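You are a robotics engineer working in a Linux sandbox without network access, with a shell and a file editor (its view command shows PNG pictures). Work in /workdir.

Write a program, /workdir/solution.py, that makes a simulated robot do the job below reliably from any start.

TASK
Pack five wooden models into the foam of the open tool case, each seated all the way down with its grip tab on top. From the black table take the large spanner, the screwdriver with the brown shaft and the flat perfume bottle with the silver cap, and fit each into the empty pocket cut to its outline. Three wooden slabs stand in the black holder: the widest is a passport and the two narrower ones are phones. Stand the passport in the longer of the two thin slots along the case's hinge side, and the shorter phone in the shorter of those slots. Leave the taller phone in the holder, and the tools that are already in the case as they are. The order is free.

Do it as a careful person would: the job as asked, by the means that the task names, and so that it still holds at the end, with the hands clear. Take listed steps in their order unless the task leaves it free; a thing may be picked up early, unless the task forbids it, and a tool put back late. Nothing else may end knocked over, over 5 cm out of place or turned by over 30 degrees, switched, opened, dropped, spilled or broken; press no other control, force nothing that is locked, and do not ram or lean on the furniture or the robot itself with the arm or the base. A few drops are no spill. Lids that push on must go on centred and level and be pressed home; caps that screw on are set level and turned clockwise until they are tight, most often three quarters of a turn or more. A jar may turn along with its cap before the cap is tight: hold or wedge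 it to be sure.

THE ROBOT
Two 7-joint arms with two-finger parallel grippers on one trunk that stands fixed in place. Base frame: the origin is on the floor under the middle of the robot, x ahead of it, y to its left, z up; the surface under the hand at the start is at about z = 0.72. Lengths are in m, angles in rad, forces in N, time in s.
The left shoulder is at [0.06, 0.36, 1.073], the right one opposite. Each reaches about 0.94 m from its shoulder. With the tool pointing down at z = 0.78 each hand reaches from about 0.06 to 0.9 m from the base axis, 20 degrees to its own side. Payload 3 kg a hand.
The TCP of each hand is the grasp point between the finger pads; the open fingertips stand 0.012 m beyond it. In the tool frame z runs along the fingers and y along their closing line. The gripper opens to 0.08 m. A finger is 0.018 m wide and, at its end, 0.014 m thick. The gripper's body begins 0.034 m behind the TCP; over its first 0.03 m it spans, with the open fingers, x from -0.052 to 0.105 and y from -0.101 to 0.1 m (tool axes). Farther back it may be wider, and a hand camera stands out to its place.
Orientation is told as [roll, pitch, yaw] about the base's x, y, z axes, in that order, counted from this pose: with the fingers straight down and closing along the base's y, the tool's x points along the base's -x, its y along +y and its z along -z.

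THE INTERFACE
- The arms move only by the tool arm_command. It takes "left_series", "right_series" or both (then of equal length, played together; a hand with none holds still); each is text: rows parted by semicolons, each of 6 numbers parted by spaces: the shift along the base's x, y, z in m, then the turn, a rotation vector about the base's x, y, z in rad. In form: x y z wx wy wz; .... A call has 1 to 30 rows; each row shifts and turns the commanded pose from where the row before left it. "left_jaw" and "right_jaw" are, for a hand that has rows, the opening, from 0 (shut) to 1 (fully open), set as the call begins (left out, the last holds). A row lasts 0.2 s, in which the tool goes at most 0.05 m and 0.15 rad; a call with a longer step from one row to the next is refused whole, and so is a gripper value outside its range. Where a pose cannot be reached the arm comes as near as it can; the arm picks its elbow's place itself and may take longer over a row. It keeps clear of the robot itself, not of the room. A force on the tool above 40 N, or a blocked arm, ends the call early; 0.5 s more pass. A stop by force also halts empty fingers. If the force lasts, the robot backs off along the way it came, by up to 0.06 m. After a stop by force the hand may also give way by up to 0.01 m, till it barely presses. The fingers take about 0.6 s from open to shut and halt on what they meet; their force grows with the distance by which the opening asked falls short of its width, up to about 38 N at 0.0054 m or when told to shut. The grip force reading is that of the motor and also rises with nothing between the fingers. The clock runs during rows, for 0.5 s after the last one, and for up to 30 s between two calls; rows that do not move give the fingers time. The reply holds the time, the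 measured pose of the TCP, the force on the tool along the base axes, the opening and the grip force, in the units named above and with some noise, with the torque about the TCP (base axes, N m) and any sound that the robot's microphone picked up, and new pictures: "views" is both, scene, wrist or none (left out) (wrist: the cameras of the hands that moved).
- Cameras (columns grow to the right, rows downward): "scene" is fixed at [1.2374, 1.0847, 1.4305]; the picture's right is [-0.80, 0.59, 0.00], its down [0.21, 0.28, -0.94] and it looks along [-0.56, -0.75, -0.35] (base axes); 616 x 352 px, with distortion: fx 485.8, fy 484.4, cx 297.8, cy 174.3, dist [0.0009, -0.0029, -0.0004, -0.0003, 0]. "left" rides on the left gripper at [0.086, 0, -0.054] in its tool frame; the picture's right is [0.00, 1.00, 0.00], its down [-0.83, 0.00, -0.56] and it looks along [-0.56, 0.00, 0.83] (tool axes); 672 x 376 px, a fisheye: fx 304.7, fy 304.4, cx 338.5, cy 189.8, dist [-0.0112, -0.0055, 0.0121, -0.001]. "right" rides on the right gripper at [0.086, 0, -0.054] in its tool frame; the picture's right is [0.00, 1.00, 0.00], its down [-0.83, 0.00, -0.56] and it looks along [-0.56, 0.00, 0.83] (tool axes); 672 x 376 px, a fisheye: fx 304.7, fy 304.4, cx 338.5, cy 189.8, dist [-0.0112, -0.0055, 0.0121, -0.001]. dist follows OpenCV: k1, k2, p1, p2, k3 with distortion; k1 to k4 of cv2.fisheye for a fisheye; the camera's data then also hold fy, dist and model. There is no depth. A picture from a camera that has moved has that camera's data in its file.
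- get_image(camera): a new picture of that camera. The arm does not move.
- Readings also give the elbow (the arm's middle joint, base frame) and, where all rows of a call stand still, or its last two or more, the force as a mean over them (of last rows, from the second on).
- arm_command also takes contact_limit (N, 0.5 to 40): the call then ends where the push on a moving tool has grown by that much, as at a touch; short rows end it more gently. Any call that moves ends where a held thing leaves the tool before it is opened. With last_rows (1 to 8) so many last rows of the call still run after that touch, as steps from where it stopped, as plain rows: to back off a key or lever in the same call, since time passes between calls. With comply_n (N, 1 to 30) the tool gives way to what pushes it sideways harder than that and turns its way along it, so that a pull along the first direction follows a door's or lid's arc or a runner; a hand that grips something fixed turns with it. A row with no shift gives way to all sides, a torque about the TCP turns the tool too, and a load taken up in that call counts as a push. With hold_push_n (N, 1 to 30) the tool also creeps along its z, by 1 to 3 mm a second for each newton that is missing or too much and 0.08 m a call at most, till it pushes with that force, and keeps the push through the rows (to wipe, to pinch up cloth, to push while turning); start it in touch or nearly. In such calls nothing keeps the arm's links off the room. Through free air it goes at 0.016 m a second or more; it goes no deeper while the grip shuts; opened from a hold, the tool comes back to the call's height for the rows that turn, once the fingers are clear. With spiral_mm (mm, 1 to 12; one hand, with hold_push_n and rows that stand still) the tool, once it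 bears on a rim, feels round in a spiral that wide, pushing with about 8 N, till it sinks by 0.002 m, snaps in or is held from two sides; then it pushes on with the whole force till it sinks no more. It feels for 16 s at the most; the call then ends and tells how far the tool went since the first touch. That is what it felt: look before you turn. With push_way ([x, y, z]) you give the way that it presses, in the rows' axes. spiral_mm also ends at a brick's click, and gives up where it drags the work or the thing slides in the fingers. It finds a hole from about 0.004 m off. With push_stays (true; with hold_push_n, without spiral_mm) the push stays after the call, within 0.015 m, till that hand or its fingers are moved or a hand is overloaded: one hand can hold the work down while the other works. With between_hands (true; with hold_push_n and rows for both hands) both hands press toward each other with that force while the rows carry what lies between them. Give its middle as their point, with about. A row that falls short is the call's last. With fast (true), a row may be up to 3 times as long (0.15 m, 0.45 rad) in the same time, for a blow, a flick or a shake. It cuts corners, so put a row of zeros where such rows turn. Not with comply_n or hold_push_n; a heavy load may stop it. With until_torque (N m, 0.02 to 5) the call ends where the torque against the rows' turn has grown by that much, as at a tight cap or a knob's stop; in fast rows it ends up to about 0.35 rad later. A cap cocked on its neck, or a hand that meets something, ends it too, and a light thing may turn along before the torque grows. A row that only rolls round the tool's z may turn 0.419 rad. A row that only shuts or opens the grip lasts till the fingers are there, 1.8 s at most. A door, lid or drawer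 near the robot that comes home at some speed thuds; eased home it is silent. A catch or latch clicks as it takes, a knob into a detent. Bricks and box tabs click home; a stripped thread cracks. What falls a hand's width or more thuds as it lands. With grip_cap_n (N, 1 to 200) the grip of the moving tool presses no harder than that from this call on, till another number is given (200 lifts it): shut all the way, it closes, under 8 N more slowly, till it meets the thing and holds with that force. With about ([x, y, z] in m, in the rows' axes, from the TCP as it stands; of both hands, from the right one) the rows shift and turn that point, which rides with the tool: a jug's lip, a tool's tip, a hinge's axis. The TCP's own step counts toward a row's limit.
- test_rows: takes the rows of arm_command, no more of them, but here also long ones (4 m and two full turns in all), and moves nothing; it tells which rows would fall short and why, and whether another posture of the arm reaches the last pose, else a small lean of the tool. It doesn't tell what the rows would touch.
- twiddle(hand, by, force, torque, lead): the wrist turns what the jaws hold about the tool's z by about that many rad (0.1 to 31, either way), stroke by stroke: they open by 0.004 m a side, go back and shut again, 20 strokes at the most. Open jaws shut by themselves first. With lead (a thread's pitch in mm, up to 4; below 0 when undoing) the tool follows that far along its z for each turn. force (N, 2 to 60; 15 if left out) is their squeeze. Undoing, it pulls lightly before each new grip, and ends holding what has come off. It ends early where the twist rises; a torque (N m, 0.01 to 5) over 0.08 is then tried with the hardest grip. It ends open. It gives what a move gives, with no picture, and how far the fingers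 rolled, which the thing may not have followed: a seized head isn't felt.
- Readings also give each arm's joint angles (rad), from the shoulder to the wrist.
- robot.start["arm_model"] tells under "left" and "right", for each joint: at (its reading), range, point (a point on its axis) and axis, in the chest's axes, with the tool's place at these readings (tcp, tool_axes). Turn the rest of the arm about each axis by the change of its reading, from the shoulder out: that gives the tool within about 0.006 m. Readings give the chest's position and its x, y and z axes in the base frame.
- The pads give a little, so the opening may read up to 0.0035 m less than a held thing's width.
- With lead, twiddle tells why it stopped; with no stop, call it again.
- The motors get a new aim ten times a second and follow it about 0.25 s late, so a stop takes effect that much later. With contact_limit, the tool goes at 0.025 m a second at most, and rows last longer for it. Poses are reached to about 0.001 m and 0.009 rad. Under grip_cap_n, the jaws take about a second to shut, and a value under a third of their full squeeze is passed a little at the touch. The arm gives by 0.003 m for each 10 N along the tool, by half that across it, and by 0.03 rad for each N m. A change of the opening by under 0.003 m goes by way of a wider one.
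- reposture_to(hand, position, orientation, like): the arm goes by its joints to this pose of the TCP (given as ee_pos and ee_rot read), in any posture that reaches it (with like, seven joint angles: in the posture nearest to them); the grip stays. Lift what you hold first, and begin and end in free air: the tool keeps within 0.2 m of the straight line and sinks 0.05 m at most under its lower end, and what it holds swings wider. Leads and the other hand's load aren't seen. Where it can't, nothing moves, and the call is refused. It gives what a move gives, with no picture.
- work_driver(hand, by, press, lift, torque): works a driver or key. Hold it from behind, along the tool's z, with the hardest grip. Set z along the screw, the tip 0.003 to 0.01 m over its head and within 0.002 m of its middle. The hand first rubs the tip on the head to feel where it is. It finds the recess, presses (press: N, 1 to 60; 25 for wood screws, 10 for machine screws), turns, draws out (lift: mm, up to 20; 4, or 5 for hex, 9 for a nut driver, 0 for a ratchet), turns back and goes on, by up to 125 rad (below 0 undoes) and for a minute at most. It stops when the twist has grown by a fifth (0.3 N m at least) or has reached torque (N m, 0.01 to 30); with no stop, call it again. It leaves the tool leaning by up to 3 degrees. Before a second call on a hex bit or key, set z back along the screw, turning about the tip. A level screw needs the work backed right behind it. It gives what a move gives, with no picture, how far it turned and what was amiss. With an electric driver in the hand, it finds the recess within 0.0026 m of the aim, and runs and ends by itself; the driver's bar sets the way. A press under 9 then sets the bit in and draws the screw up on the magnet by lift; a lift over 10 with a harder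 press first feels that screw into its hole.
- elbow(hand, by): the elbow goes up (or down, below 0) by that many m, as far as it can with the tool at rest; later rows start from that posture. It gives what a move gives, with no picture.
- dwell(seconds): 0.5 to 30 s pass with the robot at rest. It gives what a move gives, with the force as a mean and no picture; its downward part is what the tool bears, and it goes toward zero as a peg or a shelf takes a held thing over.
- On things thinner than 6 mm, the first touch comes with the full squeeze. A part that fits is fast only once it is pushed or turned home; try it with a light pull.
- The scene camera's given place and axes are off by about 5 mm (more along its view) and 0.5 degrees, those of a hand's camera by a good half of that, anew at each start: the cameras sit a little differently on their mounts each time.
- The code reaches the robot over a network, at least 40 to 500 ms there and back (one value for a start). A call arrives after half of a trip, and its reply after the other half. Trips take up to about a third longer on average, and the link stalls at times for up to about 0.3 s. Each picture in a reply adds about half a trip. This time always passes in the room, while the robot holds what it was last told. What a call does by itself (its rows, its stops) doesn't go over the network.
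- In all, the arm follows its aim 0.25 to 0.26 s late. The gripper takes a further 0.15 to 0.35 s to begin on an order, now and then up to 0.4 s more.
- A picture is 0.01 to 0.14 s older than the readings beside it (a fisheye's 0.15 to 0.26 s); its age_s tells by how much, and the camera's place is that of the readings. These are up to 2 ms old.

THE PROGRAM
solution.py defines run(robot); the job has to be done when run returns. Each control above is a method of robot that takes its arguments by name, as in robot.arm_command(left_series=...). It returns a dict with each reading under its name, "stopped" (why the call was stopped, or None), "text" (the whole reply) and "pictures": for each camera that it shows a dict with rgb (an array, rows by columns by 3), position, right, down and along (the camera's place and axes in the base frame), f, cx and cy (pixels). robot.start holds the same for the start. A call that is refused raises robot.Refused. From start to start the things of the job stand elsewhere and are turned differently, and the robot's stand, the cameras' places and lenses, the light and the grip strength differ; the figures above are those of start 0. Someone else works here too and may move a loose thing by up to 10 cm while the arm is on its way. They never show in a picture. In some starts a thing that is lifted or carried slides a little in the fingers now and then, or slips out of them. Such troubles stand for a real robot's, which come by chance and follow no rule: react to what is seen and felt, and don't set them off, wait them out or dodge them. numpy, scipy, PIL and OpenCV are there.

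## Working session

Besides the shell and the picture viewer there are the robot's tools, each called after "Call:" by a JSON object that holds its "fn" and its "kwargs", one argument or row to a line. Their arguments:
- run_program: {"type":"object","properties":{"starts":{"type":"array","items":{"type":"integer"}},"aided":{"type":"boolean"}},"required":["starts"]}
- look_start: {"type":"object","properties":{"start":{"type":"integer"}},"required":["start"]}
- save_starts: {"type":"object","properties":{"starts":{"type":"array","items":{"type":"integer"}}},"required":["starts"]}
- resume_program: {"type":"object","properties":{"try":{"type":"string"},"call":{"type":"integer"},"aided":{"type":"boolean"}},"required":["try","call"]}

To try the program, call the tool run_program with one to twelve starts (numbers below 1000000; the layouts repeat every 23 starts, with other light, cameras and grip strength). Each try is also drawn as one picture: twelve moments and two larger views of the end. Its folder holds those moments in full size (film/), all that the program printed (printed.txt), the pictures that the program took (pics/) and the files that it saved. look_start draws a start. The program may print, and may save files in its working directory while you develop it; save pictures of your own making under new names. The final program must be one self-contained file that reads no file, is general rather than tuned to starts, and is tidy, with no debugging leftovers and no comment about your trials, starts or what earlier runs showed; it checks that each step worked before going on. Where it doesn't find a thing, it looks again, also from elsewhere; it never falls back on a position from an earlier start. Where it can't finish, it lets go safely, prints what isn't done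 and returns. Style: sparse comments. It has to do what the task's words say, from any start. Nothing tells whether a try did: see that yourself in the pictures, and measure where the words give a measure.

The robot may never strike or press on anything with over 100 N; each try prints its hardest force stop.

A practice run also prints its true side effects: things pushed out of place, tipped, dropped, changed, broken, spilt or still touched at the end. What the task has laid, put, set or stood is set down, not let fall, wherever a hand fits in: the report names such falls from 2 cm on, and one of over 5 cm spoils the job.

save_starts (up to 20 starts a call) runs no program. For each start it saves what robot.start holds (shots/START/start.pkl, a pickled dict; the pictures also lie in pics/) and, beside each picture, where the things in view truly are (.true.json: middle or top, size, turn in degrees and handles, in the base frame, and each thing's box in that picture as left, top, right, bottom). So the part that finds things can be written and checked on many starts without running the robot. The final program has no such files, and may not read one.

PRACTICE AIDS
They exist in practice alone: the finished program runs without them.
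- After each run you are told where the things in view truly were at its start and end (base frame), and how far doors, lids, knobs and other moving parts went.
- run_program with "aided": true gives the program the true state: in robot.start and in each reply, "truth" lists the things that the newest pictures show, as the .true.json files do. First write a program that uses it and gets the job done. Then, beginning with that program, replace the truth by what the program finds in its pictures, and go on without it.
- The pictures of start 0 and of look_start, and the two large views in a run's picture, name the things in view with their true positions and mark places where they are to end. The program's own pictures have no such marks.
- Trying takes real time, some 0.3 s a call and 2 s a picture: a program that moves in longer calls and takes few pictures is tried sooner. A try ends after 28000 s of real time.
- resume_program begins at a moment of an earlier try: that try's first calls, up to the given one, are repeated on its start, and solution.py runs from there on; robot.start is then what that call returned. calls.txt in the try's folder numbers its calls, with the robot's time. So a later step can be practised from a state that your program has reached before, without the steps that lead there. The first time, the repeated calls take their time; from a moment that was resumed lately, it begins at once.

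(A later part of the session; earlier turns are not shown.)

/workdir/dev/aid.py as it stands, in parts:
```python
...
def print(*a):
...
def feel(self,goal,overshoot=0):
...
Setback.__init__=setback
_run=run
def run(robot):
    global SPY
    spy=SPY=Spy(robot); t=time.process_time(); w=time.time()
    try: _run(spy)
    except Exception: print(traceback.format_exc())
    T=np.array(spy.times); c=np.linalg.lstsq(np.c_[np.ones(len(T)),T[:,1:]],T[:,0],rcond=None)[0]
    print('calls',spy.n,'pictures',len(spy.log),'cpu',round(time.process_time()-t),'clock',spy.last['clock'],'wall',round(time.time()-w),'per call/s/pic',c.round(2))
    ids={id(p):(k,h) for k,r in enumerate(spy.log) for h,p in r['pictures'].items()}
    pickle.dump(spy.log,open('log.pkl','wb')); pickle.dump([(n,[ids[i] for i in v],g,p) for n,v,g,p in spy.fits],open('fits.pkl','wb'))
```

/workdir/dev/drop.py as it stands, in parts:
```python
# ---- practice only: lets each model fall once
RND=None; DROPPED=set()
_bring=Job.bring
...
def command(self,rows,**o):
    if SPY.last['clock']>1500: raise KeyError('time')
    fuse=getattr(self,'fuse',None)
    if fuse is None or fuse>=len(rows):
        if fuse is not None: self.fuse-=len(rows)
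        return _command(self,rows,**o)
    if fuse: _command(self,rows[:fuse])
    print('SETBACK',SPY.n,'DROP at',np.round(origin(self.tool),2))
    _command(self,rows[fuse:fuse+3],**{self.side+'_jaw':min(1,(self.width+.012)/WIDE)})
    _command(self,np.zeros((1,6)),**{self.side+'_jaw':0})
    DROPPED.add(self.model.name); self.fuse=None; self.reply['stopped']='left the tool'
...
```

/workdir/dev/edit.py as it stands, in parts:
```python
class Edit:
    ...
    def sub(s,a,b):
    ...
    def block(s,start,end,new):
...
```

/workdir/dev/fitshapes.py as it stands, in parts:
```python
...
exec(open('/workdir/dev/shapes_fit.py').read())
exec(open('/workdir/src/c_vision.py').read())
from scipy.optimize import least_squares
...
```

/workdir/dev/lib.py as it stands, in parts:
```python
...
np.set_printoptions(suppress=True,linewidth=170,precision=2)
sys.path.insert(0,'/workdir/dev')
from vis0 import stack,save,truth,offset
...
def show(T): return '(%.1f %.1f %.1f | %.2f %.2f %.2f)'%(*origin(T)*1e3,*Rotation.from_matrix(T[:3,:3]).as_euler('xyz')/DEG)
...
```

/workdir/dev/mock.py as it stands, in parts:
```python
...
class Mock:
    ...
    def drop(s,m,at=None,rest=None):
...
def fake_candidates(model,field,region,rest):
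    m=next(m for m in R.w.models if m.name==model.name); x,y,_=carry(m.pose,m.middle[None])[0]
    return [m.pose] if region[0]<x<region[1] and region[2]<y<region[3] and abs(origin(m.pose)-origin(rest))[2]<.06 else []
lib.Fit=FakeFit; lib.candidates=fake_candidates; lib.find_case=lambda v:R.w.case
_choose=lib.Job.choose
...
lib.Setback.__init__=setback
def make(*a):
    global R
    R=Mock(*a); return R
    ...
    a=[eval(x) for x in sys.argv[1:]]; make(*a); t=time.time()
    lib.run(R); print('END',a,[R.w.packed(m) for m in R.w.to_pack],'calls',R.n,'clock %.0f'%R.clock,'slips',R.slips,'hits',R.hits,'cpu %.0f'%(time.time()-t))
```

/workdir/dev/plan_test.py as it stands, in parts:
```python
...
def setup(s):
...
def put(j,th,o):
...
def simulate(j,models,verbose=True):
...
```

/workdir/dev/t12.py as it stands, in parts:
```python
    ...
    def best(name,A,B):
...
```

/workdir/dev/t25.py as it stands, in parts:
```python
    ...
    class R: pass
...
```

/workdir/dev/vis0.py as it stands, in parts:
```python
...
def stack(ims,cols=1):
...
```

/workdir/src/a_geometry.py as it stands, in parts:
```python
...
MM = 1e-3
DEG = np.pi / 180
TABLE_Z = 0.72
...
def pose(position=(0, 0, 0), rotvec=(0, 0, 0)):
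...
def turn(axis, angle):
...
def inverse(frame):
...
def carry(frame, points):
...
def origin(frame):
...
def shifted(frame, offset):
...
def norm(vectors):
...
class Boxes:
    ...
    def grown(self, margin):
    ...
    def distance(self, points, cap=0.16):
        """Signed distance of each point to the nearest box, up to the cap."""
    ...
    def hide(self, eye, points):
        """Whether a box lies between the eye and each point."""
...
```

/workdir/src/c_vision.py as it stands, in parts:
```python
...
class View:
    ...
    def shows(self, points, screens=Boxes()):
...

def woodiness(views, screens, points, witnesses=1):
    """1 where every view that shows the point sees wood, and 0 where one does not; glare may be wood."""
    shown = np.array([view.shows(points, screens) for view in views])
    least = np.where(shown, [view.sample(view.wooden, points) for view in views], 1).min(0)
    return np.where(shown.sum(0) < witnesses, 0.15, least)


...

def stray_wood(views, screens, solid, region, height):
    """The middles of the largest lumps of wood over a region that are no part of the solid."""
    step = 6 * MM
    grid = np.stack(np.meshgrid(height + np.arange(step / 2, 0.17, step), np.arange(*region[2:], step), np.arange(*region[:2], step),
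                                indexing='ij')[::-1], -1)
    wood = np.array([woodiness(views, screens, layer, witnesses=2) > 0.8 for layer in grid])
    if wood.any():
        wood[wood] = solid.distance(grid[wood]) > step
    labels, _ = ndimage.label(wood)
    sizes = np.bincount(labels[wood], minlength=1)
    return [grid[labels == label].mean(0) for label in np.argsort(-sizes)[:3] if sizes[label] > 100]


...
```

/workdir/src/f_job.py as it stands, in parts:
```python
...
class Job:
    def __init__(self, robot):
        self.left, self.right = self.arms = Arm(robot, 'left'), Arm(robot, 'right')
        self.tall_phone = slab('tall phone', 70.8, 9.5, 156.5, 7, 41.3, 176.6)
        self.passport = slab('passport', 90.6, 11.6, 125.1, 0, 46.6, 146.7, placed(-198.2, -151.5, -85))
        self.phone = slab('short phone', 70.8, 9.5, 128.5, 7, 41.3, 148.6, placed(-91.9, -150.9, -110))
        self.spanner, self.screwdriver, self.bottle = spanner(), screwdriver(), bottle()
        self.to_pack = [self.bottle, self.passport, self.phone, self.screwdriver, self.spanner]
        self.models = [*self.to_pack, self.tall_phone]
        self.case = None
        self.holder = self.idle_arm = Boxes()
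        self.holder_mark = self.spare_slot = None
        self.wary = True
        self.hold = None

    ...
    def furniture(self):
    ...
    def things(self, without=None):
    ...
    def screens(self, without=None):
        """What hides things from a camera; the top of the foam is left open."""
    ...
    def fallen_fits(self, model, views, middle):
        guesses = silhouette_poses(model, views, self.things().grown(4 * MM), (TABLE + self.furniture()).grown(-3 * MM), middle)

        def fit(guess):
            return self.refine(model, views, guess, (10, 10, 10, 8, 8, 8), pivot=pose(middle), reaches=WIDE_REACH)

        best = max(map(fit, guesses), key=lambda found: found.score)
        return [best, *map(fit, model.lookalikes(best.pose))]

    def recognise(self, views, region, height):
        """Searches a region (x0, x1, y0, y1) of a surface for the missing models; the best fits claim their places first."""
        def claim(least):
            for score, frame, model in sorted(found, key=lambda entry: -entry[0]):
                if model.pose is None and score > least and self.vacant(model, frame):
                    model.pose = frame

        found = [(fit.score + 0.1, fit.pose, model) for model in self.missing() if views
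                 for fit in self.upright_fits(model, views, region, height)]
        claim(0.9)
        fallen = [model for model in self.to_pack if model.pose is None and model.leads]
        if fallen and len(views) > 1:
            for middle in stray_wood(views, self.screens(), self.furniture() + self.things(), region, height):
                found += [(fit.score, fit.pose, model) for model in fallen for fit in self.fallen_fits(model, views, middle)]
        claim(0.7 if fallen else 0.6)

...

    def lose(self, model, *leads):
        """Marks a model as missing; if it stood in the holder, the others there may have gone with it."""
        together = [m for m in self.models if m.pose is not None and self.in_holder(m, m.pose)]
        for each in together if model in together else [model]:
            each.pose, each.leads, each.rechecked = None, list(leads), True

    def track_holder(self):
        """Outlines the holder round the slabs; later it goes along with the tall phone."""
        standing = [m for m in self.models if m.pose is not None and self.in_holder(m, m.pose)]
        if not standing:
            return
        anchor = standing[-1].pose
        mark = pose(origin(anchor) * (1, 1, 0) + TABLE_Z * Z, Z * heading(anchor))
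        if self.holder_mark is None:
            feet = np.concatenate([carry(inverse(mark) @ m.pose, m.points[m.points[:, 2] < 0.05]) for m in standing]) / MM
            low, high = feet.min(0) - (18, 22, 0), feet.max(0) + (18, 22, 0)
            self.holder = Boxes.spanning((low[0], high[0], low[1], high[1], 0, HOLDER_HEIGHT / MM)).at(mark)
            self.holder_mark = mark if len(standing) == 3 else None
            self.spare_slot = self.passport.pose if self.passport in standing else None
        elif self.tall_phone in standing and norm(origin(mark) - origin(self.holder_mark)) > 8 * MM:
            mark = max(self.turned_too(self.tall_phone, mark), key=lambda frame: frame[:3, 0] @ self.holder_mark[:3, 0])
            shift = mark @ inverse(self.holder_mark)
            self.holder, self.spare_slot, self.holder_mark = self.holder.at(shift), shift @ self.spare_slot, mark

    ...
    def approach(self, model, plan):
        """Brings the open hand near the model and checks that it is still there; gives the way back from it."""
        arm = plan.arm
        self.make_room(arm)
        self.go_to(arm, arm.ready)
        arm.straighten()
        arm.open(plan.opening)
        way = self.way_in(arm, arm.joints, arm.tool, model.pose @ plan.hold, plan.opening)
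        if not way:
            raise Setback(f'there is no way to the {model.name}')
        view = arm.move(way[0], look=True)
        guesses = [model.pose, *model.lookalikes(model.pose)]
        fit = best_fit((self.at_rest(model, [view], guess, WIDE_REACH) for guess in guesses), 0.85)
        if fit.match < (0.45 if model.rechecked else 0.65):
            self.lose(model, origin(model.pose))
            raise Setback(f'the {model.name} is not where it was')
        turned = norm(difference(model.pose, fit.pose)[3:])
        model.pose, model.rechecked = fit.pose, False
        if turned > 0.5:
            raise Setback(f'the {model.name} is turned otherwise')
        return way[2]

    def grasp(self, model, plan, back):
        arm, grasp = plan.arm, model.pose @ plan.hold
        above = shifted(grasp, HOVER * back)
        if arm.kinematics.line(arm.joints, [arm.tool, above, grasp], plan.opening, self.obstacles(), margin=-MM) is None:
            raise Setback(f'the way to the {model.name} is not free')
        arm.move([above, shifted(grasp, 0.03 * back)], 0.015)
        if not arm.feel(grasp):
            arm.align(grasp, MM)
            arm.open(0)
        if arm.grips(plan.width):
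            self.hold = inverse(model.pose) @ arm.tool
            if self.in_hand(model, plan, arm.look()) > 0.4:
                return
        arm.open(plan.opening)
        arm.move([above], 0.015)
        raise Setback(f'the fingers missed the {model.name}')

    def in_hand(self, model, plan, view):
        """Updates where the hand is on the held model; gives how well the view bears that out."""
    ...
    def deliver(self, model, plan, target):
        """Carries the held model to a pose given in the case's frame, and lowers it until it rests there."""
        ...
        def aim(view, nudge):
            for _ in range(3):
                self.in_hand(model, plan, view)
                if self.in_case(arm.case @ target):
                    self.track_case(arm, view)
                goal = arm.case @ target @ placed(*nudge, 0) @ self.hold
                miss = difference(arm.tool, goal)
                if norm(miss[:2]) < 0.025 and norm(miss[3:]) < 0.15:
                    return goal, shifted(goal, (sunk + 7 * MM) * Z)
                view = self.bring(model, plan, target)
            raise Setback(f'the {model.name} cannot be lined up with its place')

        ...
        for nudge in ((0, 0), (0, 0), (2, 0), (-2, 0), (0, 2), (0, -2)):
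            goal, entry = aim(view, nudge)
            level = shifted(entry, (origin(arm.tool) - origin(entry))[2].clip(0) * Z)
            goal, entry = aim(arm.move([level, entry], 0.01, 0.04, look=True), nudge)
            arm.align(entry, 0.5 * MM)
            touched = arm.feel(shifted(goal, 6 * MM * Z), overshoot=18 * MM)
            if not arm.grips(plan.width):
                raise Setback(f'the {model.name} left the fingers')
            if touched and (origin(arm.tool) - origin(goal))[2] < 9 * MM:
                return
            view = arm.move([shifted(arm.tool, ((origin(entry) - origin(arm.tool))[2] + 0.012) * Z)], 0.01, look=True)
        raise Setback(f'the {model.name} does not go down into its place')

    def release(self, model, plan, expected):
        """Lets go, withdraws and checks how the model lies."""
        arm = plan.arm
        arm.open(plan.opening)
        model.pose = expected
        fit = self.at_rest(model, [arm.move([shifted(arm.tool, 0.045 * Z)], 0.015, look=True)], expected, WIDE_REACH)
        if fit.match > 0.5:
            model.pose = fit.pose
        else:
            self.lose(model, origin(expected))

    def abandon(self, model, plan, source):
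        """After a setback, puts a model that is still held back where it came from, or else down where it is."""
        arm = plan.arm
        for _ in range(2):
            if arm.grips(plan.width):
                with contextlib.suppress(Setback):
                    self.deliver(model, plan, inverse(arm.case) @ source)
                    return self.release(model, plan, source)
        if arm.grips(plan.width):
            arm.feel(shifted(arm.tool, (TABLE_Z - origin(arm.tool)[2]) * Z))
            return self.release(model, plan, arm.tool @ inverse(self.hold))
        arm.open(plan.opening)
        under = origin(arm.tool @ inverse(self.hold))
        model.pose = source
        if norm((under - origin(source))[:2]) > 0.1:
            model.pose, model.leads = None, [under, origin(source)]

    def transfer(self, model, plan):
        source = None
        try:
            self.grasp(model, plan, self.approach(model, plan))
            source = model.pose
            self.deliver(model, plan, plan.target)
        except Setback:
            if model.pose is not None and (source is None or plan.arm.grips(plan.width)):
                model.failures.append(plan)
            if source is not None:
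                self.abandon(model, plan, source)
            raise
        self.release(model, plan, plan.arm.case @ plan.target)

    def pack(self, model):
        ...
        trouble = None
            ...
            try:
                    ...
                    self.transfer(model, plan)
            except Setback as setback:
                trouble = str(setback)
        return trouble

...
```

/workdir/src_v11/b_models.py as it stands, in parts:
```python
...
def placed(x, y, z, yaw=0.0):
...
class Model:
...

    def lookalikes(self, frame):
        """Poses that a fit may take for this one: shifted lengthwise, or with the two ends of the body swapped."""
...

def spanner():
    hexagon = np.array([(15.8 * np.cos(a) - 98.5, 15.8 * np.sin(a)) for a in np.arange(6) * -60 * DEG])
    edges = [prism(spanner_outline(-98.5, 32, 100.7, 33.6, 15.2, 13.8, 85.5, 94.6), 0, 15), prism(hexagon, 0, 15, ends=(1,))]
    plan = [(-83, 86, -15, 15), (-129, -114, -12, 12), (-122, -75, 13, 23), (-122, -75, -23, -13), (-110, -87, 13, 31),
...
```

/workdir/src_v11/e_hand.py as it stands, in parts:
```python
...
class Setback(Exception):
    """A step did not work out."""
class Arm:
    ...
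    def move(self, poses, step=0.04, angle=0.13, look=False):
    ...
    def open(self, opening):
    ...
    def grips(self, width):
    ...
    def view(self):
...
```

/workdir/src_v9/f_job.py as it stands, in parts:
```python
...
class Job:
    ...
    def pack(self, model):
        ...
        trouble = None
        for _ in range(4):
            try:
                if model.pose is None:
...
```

View /workdir/pics/m.png

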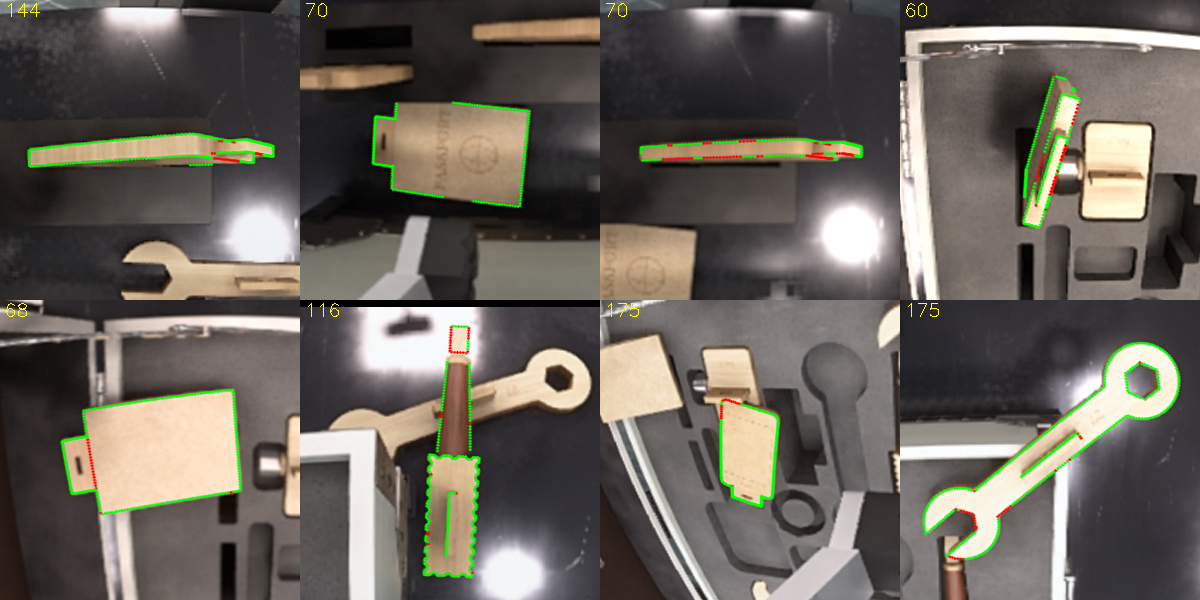

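```bash
cd /workdir && cat > /tmp/e5.py <<'EOF'
import sys; sys.path.insert(0,'/workdir/dev')
from edit import Edit
with Edit('src/c_vision.py') as e:
    e.sub("def woodiness(views, screens, points, witnesses=1):","def woodiness(views, screens, points):")
    e.sub("    return np.where(shown.sum(0) < witnesses, 0.15, least)\n","    return np.where(shown.any(0), least, 0.15)\n")
    e.block("def stray_wood(","    labels, _ =",'''def stray_wood(views, screens, things, furniture, region, height):
    """The middles of the largest lumps of wood over a region that two views see and the known things do not explain."""
    step = 6 * MM
    spans = np.arange(*region[:2], step), np.arange(*region[2:], step), height + np.arange(step / 2, 0.17, step)
    grid = np.stack(np.meshgrid(*spans), -1).swapaxes(0, 2)
    wood = np.array([woodiness(views, screens, layer) > 0.8 for layer in grid])
    if wood.any():
        points, eyes = grid[wood], [origin(view.frame) for view in views]
        witnesses = sum(view.shows(points, screens) & ~things.hide(eye, 2 * points - eye) for view, eye in zip(views, eyes))
        wood[wood] = (witnesses > 1) & (furniture.distance(points) > step / 4)
''')
    e.sub("if sizes[label] > 100]","if sizes[label] > 60]")
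with Edit('src/f_job.py') as e:
    e.sub("stray_wood(views, self.screens(), self.furniture() + self.things(), region, height)","stray_wood(views, self.screens(), self.things().grown(4 * MM), self.furniture(), region, height)")
    e.sub("        return [best, *map(fit, model.lookalikes(best.pose))]\n","        return [best, *map(fit, model.flips(best.pose))]\n")
with Edit('src/b_models.py') as e:
    e.block("    def lookalikes(","\n\ndef spanner():",'''    def flips(self, frame):
        """The pose with the body turned over about each of its axes."""
        return frame @ self.bulk.frames[0] @ turn(np.pi * np.eye(3), 1) @ inverse(self.bulk.frames[0])

    def lookalikes(self, frame):
        """Poses that a fit may take for this one: shifted lengthwise, or with the two ends of the body swapped."""
        return [frame @ placed(along, 0, 0) for along in (10, -10, 20, -20)] + [self.flips(frame)[2]] * (not self.slab)
''')
with Edit('dev/mock.py') as e:
    e.sub("""    return [m.pose] if region[0]<x<region[1] and region[2]<y<region[3] and abs(origin(m.pose)-origin(rest))[2]<.06 else []
""","""    return [m.pose] if region[0]<x<region[1] and region[2]<y<region[3] and abs(origin(m.pose)-origin(rest))[2]<.003 and m.pose[2,2]>.99 else []
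def fake_stray(views,screens,things,furniture,region,height):
    C=[carry(m.pose,m.middle[None])[0] for m in R.w.to_pack]
    return [c for c in C if region[0]<c[0]<region[1] and region[2]<c[1]<region[3] and 0<c[2]-height<.17 and things.distance(c)>0]
lib.stray_wood=fake_stray
lib.silhouette_poses=lambda model,views,things,solid,middle:[T if norm(carry(T,model.middle[None])[0]-middle)<.01 else pose() for T in [next(m for m in R.w.models if m.name==model.name).pose]]
""")
EOF
python /tmp/e5.py; export OMP_NUM_THREADS=1; python dev/t25.py > /tmp/a.txt &
cat > dev/t26.py <<'EOF'
"""plans from fallen poses"""
from plan_test import *
E=lambda p,r:pose(np.array(p)*MM,Rotation.from_euler('xyz',np.array(r)*DEG).as_rotvec())
CASES=[(4,'passport',E((360.5,-254.2,788.8),(1.31,-53.4,-90.67)),['bottle']),(3,'phone',E((356.6,-150.4,780.3),(.23,56.92,90.34)),['bottle','passport']),
(5,'passport',E((661.8,-260.6,928),(0,0,164.8)),['bottle']),(8,'passport',E((631.2,-322.5,933),(75.74,1.39,4.59)),['bottle']),
(8,'phone',E((672.2,-223.2,932.8),(-90,0,-108.46)),['bottle','passport']),(8,'spanner',E((526.1,47.6,941),(0,0,-50.5)),['bottle','passport','phone','screwdriver']),
(3,'passport',E((468.5,-135.3,725.8),(90,0,-6)),['bottle']),(0,'passport',E((330,-100,725.8),(90,0,-80)),['bottle']),(0,'phone',E((350,-150,724.8),(90,0,-100)),['bottle','passport']),
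(0,'phone',E((400,-20,724.8),(90,0,170)),['bottle','passport']),(15,'phone',E((520,-150,724.8),(90,0,0)),['bottle','passport']),(15,'passport',E((520,-150,725.8),(90,0,180)),['bottle'])]
for k in map(int,sys.argv[1:]):
    s,name,T,packed=CASES[k]
    j,th,o=setup(s); put(j,th,o); m=getattr(j,name); m.pose=T
    for p in packed: getattr(j,p).pose=j.case@getattr(j,p).seat
    print('==',k,s,name,show(inverse(j.case)@T)); simulate(j,[m])
EOF
python dev/t26.py 0 1 2 3 4 5 | cut -c1-150; wait; grep -v "^     " /tmp/a.txt; grep -c "^     " /tmp/a.txt
```

```text
== 0 4 passport (-502.5 -77.2 -139.2 | 1.31 -53.40 -90.67)
   passport right w7 yaw 180 tilt -25 at [ 3. -0. -3.] -> seat exit [  0.   0. 221.] q3,4: -0.58 1.46 0.12 2.58 4.3
== 1 3 phone (-506.4 -73.4 -147.7 | 0.23 56.92 90.34)
   rt phone right w7 yaw 0 tilt -0 at [-0.  0. -4.] -> seat exit [  0.   0. 219.] q3,4: -0.14 1.40 0.25 1.94 4.9
== 2 5 passport (-251.2 -133.6 0.0 | 0.00 0.00 164.80)
   passport right w7 yaw 180 tilt -0 at [ 0. -0. -6.] -> seat exit [ 0.  0. 45.] q3,4: 0.20 1.72 -0.08 1.83 6.1
== 3 8 passport (-231.8 -145.5 5.0 | 75.74 1.39 4.59)
  FAIL passport no plan 9.7
== 4 8 phone (-190.8 -46.2 4.8 | -90.00 0.00 -108.46)
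   rt phone right w71 yaw 90 tilt -80 at [  0. -12. -34.] -> STAGE (-530.0 65.7 -203.2 | -90.00 0.00 0.00) exit [ 0.  0. 45.] q3,4: 0.18 2.37 -0.10 1.
   rt phone left w71 yaw 270 tilt 80 at [  0. -12. -34.] -> STAGE (-505.0 -36.0 -184.0 | 0.00 0.00 -90.00) exit [  0.   0. 253.] q3,4: 0.18 1.89 0.26 
   rt phone right w7 yaw 180 tilt 20 at [-2.  0. -2.] -> seat exit [  0.   0. 229.] q3,4: -0.45 1.82 -0.04 2.79 4.7
== 5 8 spanner (-336.9 224.6 13.0 | 0.00 0.00 -50.50)
    spanner right w7 yaw 0 tilt -0 at [-0.  0. -6.] -> seat exit [ 0.  0. 32.] q3,4: 0.30 1.43 0.32 1.91 4.2
010_start4 6.7
   passport (360.5 -254.2 788.8 | -1.27 53.37 89.35)
010_start3 17.2
   passport (468.4 -135.3 726.9 | -90.23 0.76 173.96)
   short phone (356.5 -150.2 780.1 | -0.03 56.01 89.95)
010_start5 5.6
   passport (661.8 -260.6 927.2 | 0.13 0.25 164.81)
010_start8 7.7
   passport (631.2 -322.5 933.3 | 75.85 1.42 4.61)
010_start8 19.4
   passport None
   short phone None
   screwdriver (483.1 106.4 743.5 | 2.05 -12.12 176.62)
010_start8 32.4
   passport None
   short phone (671.8 -222.7 931.4 | -89.89 -2.59 -108.47)
   large spanner (526.1 47.6 940.7 | 0.33 0.24 -50.49)
28
```

```bash
cd /workdir && export OMP_NUM_THREADS=1; python dev/t26.py 6 7 8 | cut -c1-120 > /tmp/a.txt & python dev/t26.py 9 10 11 | cut -c1-120; wait; cat /tmp/a.txt
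```

```text
== 9 0 phone (-513.0 57.0 -203.2 | 90.00 0.00 170.00)
   rt phone left w71 yaw 90 tilt 80 at [  0.  12. -34.] -> STAGE (-505.0 -36.0 -184.0 | 0.00 0.00 90.00) exit [  0.   0.
   rt phone right w7 yaw 0 tilt 10 at [ 1.  0. -3.] -> seat exit [  0.   0. 229.] q3,4: -0.18 1.33 -0.00 2.56 4.9
== 10 15 phone (-443.0 -73.0 -203.2 | 90.00 0.00 0.00)
  FAIL short phone no plan 13.8
== 11 15 passport (-443.0 -73.0 -202.2 | 90.00 0.00 180.00)
  FAIL passport no plan 13.1
== 6 3 passport (-394.5 -58.3 -202.2 | 90.00 0.00 -6.00)
  FAIL passport no plan 9.6
== 7 0 passport (-583.0 -23.0 -202.2 | 90.00 0.00 -80.00)
   passport left w47 yaw 90 tilt 90 at [ 0.  9. -6.] -> STAGE (-505.0 -36.0 -184.0 | 0.00 0.00 90.00) exit [  0.   0. 25
   passport right w7 yaw 0 tilt 5 at [ 0.  0. -5.] -> seat exit [  0.   0. 229.] q3,4: -0.33 1.77 -0.05 2.60 5.1
== 8 0 phone (-563.0 -73.0 -203.2 | 90.00 0.00 -100.00)
   rt phone left w71 yaw 90 tilt 80 at [  0.  12. -34.] -> STAGE (-505.0 -36.0 -184.0 | 0.00 0.00 90.00) exit [  0.   0.
   rt phone right w7 yaw 0 tilt 10 at [ 1.  0. -3.] -> seat exit [  0.   0. 229.] q3,4: -0.18 1.33 -0.00 2.56 4.5
```

```bash
cd /workdir && cat > /tmp/e6.py <<'EOF'
import sys; sys.path.insert(0,'/workdir/dev')
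from edit import Edit
with Edit('src/f_job.py') as e:
    e.block("    def lose(","    def track_holder(",'''    def lose(self, model, *leads):
        """Marks a model as missing, together with the unpacked ones near it, which may have been moved as well."""
        place = origin(model.pose)
        for other in self.models:
            if other is model or other.pose is not None and not self.packed(other) and norm(origin(other.pose) - place) < 0.2:
                other.pose, other.leads, other.rechecked = None, [origin(other.pose), *leads], True

''')
    e.sub('''            self.lose(model, origin(model.pose))
            raise Setback(f'the {model.name} is not where''','''            self.lose(model)
            raise Setback(f'the {model.name} is not where''')
    e.sub('''        arm.move([above], 0.015)
        raise Setback(f'the fingers missed''','''        arm.move([above], 0.015)
        model.failures.append(plan)
        self.lose(model)
        raise Setback(f'the fingers missed''')
    e.sub('''            if touched and (origin(arm.tool) - origin(goal))[2] < 9 * MM:
                return
            view = arm.move([shifted(arm.tool, ((origin(entry) - origin(arm.tool))[2] + 0.012) * Z)], 0.01, look=True)
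''','''            short = (origin(arm.tool) - origin(goal))[2]
            if touched and short < 9 * MM:
                return
            view = arm.move([shifted(arm.tool, (sunk - short + 0.02) * Z)], 0.01, look=True)
            if any(nudge) and short < sunk - 0.02:
                break
''')
    e.sub("            self.lose(model, origin(expected))\n","            self.lose(model)\n")
    e.block("    def abandon(","    def transfer(",'''    def abandon(self, model, plan, source):
        """After a setback, puts a model that is still held back where it came from, or else down where it is."""
        arm = plan.arm
        if arm.grips(plan.width):
            with contextlib.suppress(Exception):
                self.deliver(model, plan, inverse(arm.case) @ source)
                return self.release(model, plan, source)
        if arm.grips(plan.width):
            arm.feel(shifted(arm.tool, (TABLE_Z - origin(arm.tool)[2]) * Z))
        arm.open(plan.opening)
        model.pose = arm.tool @ inverse(self.hold)
        self.lose(model, origin(source))

''')
    e.sub('''        except Setback:
            if model.pose is not None and (source''','''        except Exception:
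            if model.pose is not None and (source''')
    e.sub('''            except Setback as setback:
                trouble = str(setback)''','''            except Exception as setback:
                trouble = str(setback)''')
    e.sub("                    self.lose(model, origin(model.pose))\n","                    self.lose(model)\n")
    e.sub("            for _ in range(3):\n                troubles","            for _ in range(4):\n                troubles")
    e.sub("        except Setback as setback:\n            troubles","        except Exception as setback:\n            troubles")
with Edit('dev/aid.py') as e:
    e.sub("_run=run\n","""def guard(f):
    def g(*a,**k):
        try: return f(*a,**k)
        except Setback: raise
        except Exception: print(traceback.format_exc()); raise
    return g
for n in 'transfer search choose inspect deliver find_the_case'.split(): setattr(Job,n,guard(getattr(Job,n)))
_run=run
""")
with Edit('dev/mock.py') as e:
    e.sub("def make(*a):","""import traceback
def guard(f):
    def g(*a,**k):
        try: return f(*a,**k)
        except lib.Setback: raise
        except Exception: print(traceback.format_exc()); raise
    return g
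for n in 'transfer search choose inspect deliver find_the_case'.split(): setattr(lib.Job,n,guard(getattr(lib.Job,n)))
def make(*a):""")
    e.sub("[R.w.packed(m) for m in R.w.to_pack]","[int(R.w.packed(m)) for m in R.w.to_pack]")
with Edit('dev/drop.py') as e:
    e.sub("    if SPY.last['clock']>1500: raise KeyError('time')\n","    if SPY.last['clock']>1600: raise Stop()\n")
    e.sub("RND=None;","class Stop(BaseException): pass\nRND=None;")
with Edit('dev/aid.py') as e:
    e.sub("    except Exception: print(traceback.format_exc())\n    T=","    except BaseException: print(traceback.format_exc()[-300:])\n    T=")
EOF
python /tmp/e6.py; export OMP_NUM_THREADS=1; (for a in "0 0.006 1" "4 0.006 2" "9 0.006 3"; do python dev/mock.py $a 2>&1 | cut -c1-120; done > /tmp/m1.txt) & for a in "15 0.006 4" "7 0.006 5" "12 0.006 6"; do python dev/mock.py $a 2>&1 | cut -c1-120; done > /tmp/m2.txt; wait; cat /tmp/m1.txt /tmp/m2.txt | grep -vE "^PLAN.*-> seat"
```

```text
Still running in the background as job /tmp/bash_jobs.1000/f154d35df6b8 (pid 4780).
```

```bash
cd /workdir && sleep 100; cat /tmp/m1.txt /tmp/m2.txt | grep -vE "^PLAN.*-> seat" | head -120
```

```text
  SETBACK the passport left the fingers
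Traceback (most recent call last):
  File "/workdir/src/f_job.py", line 539, in transfer
    self.deliver(model, plan, plan.target)
    ~~~~~~~~~~~~^^^^^^^^^^^^^^^^^^^^^^^^^^
  File "/workdir/dev/mock.py", line 107, in g
    try: return f(*a,**k)
                ~^^^^^^^^
  File "/workdir/src/f_job.py", line 501, in deliver
    raise Setback(f'the {model.name} left the fingers')
lib.Setback: the passport left the fingers

During handling of the above exception, another exception occurred:

Traceback (most recent call last):
  File "/workdir/dev/mock.py", line 107, in g
    try: return f(*a,**k)
                ~^^^^^^^^
  File "/workdir/src/f_job.py", line 544, in transfer
    self.abandon(model, plan, source)
    ~~~~~~~~~~~~^^^^^^^^^^^^^^^^^^^^^
  File "/workdir/src/f_job.py", line 532, in abandon
    self.lose(model, origin(source))
    ~~~~~~~~~^^^^^^^^^^^^^^^^^^^^^^^
  File "/workdir/src/f_job.py", line 273, in lose
    if other is model or other.pose is not None and not self.packed(other) and norm(origin(other.pose) - place) < 0.2:
                                                        ~~~~~~~~~~~^^^^^^^
  File "/workdir/src/f_job.py", line 64, in packed
    offset = inverse(self.case @ model.seat) @ model.pose
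                     ~~~~~~~~~~^~~~~~~~~~~~
ValueError: matmul: Input operand 1 does not have enough dimensions (has 0, gufunc core with signature (n?,k),(k,m?)->(n

PLAN rt phone left w41 yaw 270 tilt -20 at [ 0.  2. -2.] -> STAGE (-505.0 -36.0 -184.0 | 0.00 0.00 90.00) t150 cpu22
END [0, 0.006, 1] [1, 1, 1, 1, 1] calls 108 clock 318 slips 1 hits 0 cpu 72
PLAN rt phone left w41 yaw 270 tilt -20 at [ 0.  2. -2.] -> STAGE (-505.0 -36.0 -184.0 | 0.00 0.00 90.00) t137 cpu11
   dropped short phone (-575.7 6.7 -203.3 | 90.00 0.00 -20.50)
  SETBACK left the tool
Traceback (most recent call last):
  File "/workdir/src/f_job.py", line 539, in transfer
    self.deliver(model, plan, plan.target)
    ~~~~~~~~~~~~^^^^^^^^^^^^^^^^^^^^^^^^^^
  File "/workdir/dev/mock.py", line 107, in g
    try: return f(*a,**k)
                ~^^^^^^^^
  File "/workdir/src/f_job.py", line 493, in deliver
    view = self.bring(model, plan, target)
  File "/workdir/src/f_job.py", line 469, in bring
    view = arm.move(ways[0], 0.015, look=plan.width > 0.009)
  File "/workdir/src/e_hand.py", line 54, in move
    raise Setback(self.reply['stopped'] or f'the {self.side} arm fell short')
lib.Setback: left the tool

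During handling of the above exception, another exception occurred:

Traceback (most recent call last):
  File "/workdir/dev/mock.py", line 107, in g
    try: return f(*a,**k)
                ~^^^^^^^^
  File "/workdir/src/f_job.py", line 544, in transfer
    self.abandon(model, plan, source)
    ~~~~~~~~~~~~^^^^^^^^^^^^^^^^^^^^^
  File "/workdir/src/f_job.py", line 532, in abandon
    self.lose(model, origin(source))
    ~~~~~~~~~^^^^^^^^^^^^^^^^^^^^^^^
  File "/workdir/src/f_job.py", line 273, in lose
    if other is model or other.pose is not None and not self.packed(other) and norm(origin(other.pose) - place) < 0.2:
                                                        ~~~~~~~~~~~^^^^^^^
  File "/workdir/src/f_job.py", line 64, in packed
    offset = inverse(self.case @ model.seat) @ model.pose
                     ~~~~~~~~~~^~~~~~~~~~~~
ValueError: matmul: Input operand 1 does not have enough dimensions (has 0, gufunc core with signature (n?,k),(k,m?)->(n

PLAN rt phone NONE t214 cpu17
PLAN rt phone NONE t281 cpu16
PLAN rt phone NONE t283 cpu18
PLAN rt phone NONE t285 cpu17
Not done: the short phone is not packed (no grip serves to move the short phone).
END [4, 0.006, 2] [1, 1, 0, 1, 1] calls 104 clock 290 slips 1 hits 0 cpu 137
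   dropped perfume bottle (-489.4 86.5 -208.0 | 0.00 0.00 -60.34)
  SETBACK left the tool
Traceback (most recent call last):
  File "/workdir/src/f_job.py", line 539, in transfer
    self.deliver(model, plan, plan.target)
    ~~~~~~~~~~~~^^^^^^^^^^^^^^^^^^^^^^^^^^
  File "/workdir/dev/mock.py", line 107, in g
    try: return f(*a,**k)
                ~^^^^^^^^
  File "/workdir/src/f_job.py", line 493, in deliver
    view = self.bring(model, plan, target)
  File "/workdir/src/f_job.py", line 473, in bring
    return arm.move(ways[1][1:], 0.03, 0.12, look=True)
           ~~~~~~~~^^^^^^^^^^^^^^^^^^^^^^^^^^^^^^^^^^^^
  File "/workdir/src/e_hand.py", line 54, in move
    raise Setback(self.reply['stopped'] or f'the {self.side} arm fell short')
lib.Setback: left the tool

During handling of the above exception, another exception occurred:

Traceback (most recent call last):
  File "/workdir/dev/mock.py", line 107, in g
    try: return f(*a,**k)
                ~^^^^^^^^
  File "/workdir/src/f_job.py", line 544, in transfer
    self.abandon(model, plan, source)
    ~~~~~~~~~~~~^^^^^^^^^^^^^^^^^^^^^
  File "/workdir/src/f_job.py", line 532, in abandon
    self.lose(model, origin(source))
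    ~~~~~~~~~^^^^^^^^^^^^^^^^^^^^^^^
  File "/workdir/src/f_job.py", line 273, in lose
    if other is model or other.pose is not None and not self.packed(other) and norm(origin(other.pose) - place) < 0.2:
                                                        ~~~~~~~~~~~^^^^^^^
  File "/workdir/src/f_job.py", line 64, in packed
    offset = inverse(self.case @ model.seat) @ model.pose
                     ~~~~~~~~~~^~~~~~~~~~~~
ValueError: matmul: Input operand 1 does not have enough dimensions (has 0, gufunc core with signature (n?,k),(k,m?)->(n

PLAN rt phone left w41 yaw 270 tilt -20 at [ 0.  2. -2.] -> STAGE (-505.0 -36.0 -184.0 | 0.00 0.00 90.00) t173 cpu11
   dropped short phone (-367.9 -6.3 -203.3 | -90.00 0.00 -161.99)
  SETBACK left the tool
Traceback (most recent call last):
```

```bash
cd /workdir && ps aux | grep -c mock; tail -c 1500 /tmp/m1.txt; echo ----; tail -c 1500 /tmp/m2.txt; wc -l src/*.py; ls dev runs
```

```text
1
ve(ways[0], 0.015, look=plan.width > 0.009)
  File "/workdir/src/e_hand.py", line 54, in move
    raise Setback(self.reply['stopped'] or f'the {self.side} arm fell short')
lib.Setback: left the tool

During handling of the above exception, another exception occurred:

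Traceback (most recent call last):
  File "/workdir/dev/mock.py", line 107, in g
    try: return f(*a,**k)
                ~^^^^^^^^
  File "/workdir/src/f_job.py", line 544, in transfer
    self.abandon(model, plan, source)
    ~~~~~~~~~~~~^^^^^^^^^^^^^^^^^^^^^
  File "/workdir/src/f_job.py", line 532, in abandon
    self.lose(model, origin(source))
    ~~~~~~~~~^^^^^^^^^^^^^^^^^^^^^^^
  File "/workdir/src/f_job.py", line 273, in lose
    if other is model or other.pose is not None and not self.packed(other) and norm(origin(other.pose) - place) < 0.2:
                                                        ~~~~~~~~~~~^^^^^^^
  File "/workdir/src/f_job.py", line 64, in packed
    offset = inverse(self.case @ model.seat) @ model.pose
                     ~~~~~~~~~~^~~~~~~~~~~~
ValueError: matmul: Input operand 1 does not have enough dimensions (has 0, gufunc core with signature (n?,k),(k,m?)->(n

PLAN  spanner right w7 yaw 180 tilt 5 at [-0.  0. -5.] -> seat t382 cpu4
PLAN rt phone NONE t421 cpu22
PLAN rt phone NONE t422 cpu19
PLAN rt phone NONE t424 cpu18
Not done: the short phone is not packed (no grip serves to move the short phone).
END [9, 0.006, 3] [1, 1, 0, 1, 1] calls 152 clock 430 slips 3 hits 0 cpu 174
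----
ndling of the above exception, another exception occurred:

Traceback (most recent call last):
  File "/workdir/dev/mock.py", line 107, in g
    try: return f(*a,**k)
                ~^^^^^^^^
  File "/workdir/src/f_job.py", line 544, in transfer
    self.abandon(model, plan, source)
    ~~~~~~~~~~~~^^^^^^^^^^^^^^^^^^^^^
  File "/workdir/src/f_job.py", line 532, in abandon
    self.lose(model, origin(source))
    ~~~~~~~~~^^^^^^^^^^^^^^^^^^^^^^^
  File "/workdir/src/f_job.py", line 273, in lose
    if other is model or other.pose is not None and not self.packed(other) and norm(origin(other.pose) - place) < 0.2:
                                                        ~~~~~~~~~~~^^^^^^^
  File "/workdir/src/f_job.py", line 64, in packed
    offset = inverse(self.case @ model.seat) @ model.pose
                     ~~~~~~~~~~^~~~~~~~~~~~
ValueError: matmul: Input operand 1 does not have enough dimensions (has 0, gufunc core with signature (n?,k),(k,m?)->(n

PLAN ewdriver right w7 yaw 0 tilt 10 at [-62.   0.  -4.] -> seat t517 cpu3
PLAN  spanner left w67 yaw 0 tilt 10 at [102.   0. -21.] -> STAGE (-470.0 438.5 -208.0 | 0.00 0.00 -90.00) t546 cpu17
PLAN  spanner left w7 yaw 180 tilt 20 at [-2.  0. -4.] -> seat t589 cpu3
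PLAN passport left w47 yaw 90 tilt 90 at [ 0.  9. -6.] -> STAGE (-505.0 -36.0 -184.0 | 0.00 0.00 90.00) t634 cpu12
PLAN passport right w7 yaw 0 tilt 20 at [ 2.  0. -3.] -> seat t671 cpu4
END [12, 0.006, 6] [1, 1, 1, 1, 1] calls 257 clock 715 slips 7 hits 1 cpu 230
  198 src/a_geometry.py
  162 src/b_models.py
  283 src/c_vision.py
  226 src/d_arm.py
   94 src/e_hand.py
  599 src/f_job.py
 1562 total
dev:
aid.py
ba.py
ba2.py
ba3.py
ba4.py
base.py
bench.py
build.py
dg.sh
digest.py
drop.py
edit.py
fitshapes.py
foam.pkl
lib.py
mkbench.py
mock.py
mont.py
plan_test.py
shapes_fit.py
t1.py
t10.py
t11.py
t12.py
t13.py
t14.py
t15.py
t16.py
t17.py
t18.py
t19.py
t2.py
t20.py
t21.py
t22.py
t23.py
t24.py
t25.py
t26.py
t3.py
t4.py
t5.py
t6.py
t7.py
t8.py
t9.py
vis0.py

runs:
002_start1
004_start0
005_start3
006_start0
007_start1
007_start2
007_start9
008_start11
008_start12
008_start13
008_start14
008_start18
008_start20
008_start21
008_start9
009_start11
009_start12
009_start13
009_start14
009_start18
009_start20
009_start21
009_start9
010_start3
010_start4
010_start5
010_start6
010_start7
010_start8
011_start26
011_start27
011_start28
011_start29
011_start30
011_start31
011_start33
011_start38
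011_start39
011_start40
011_start42
011_start45
```

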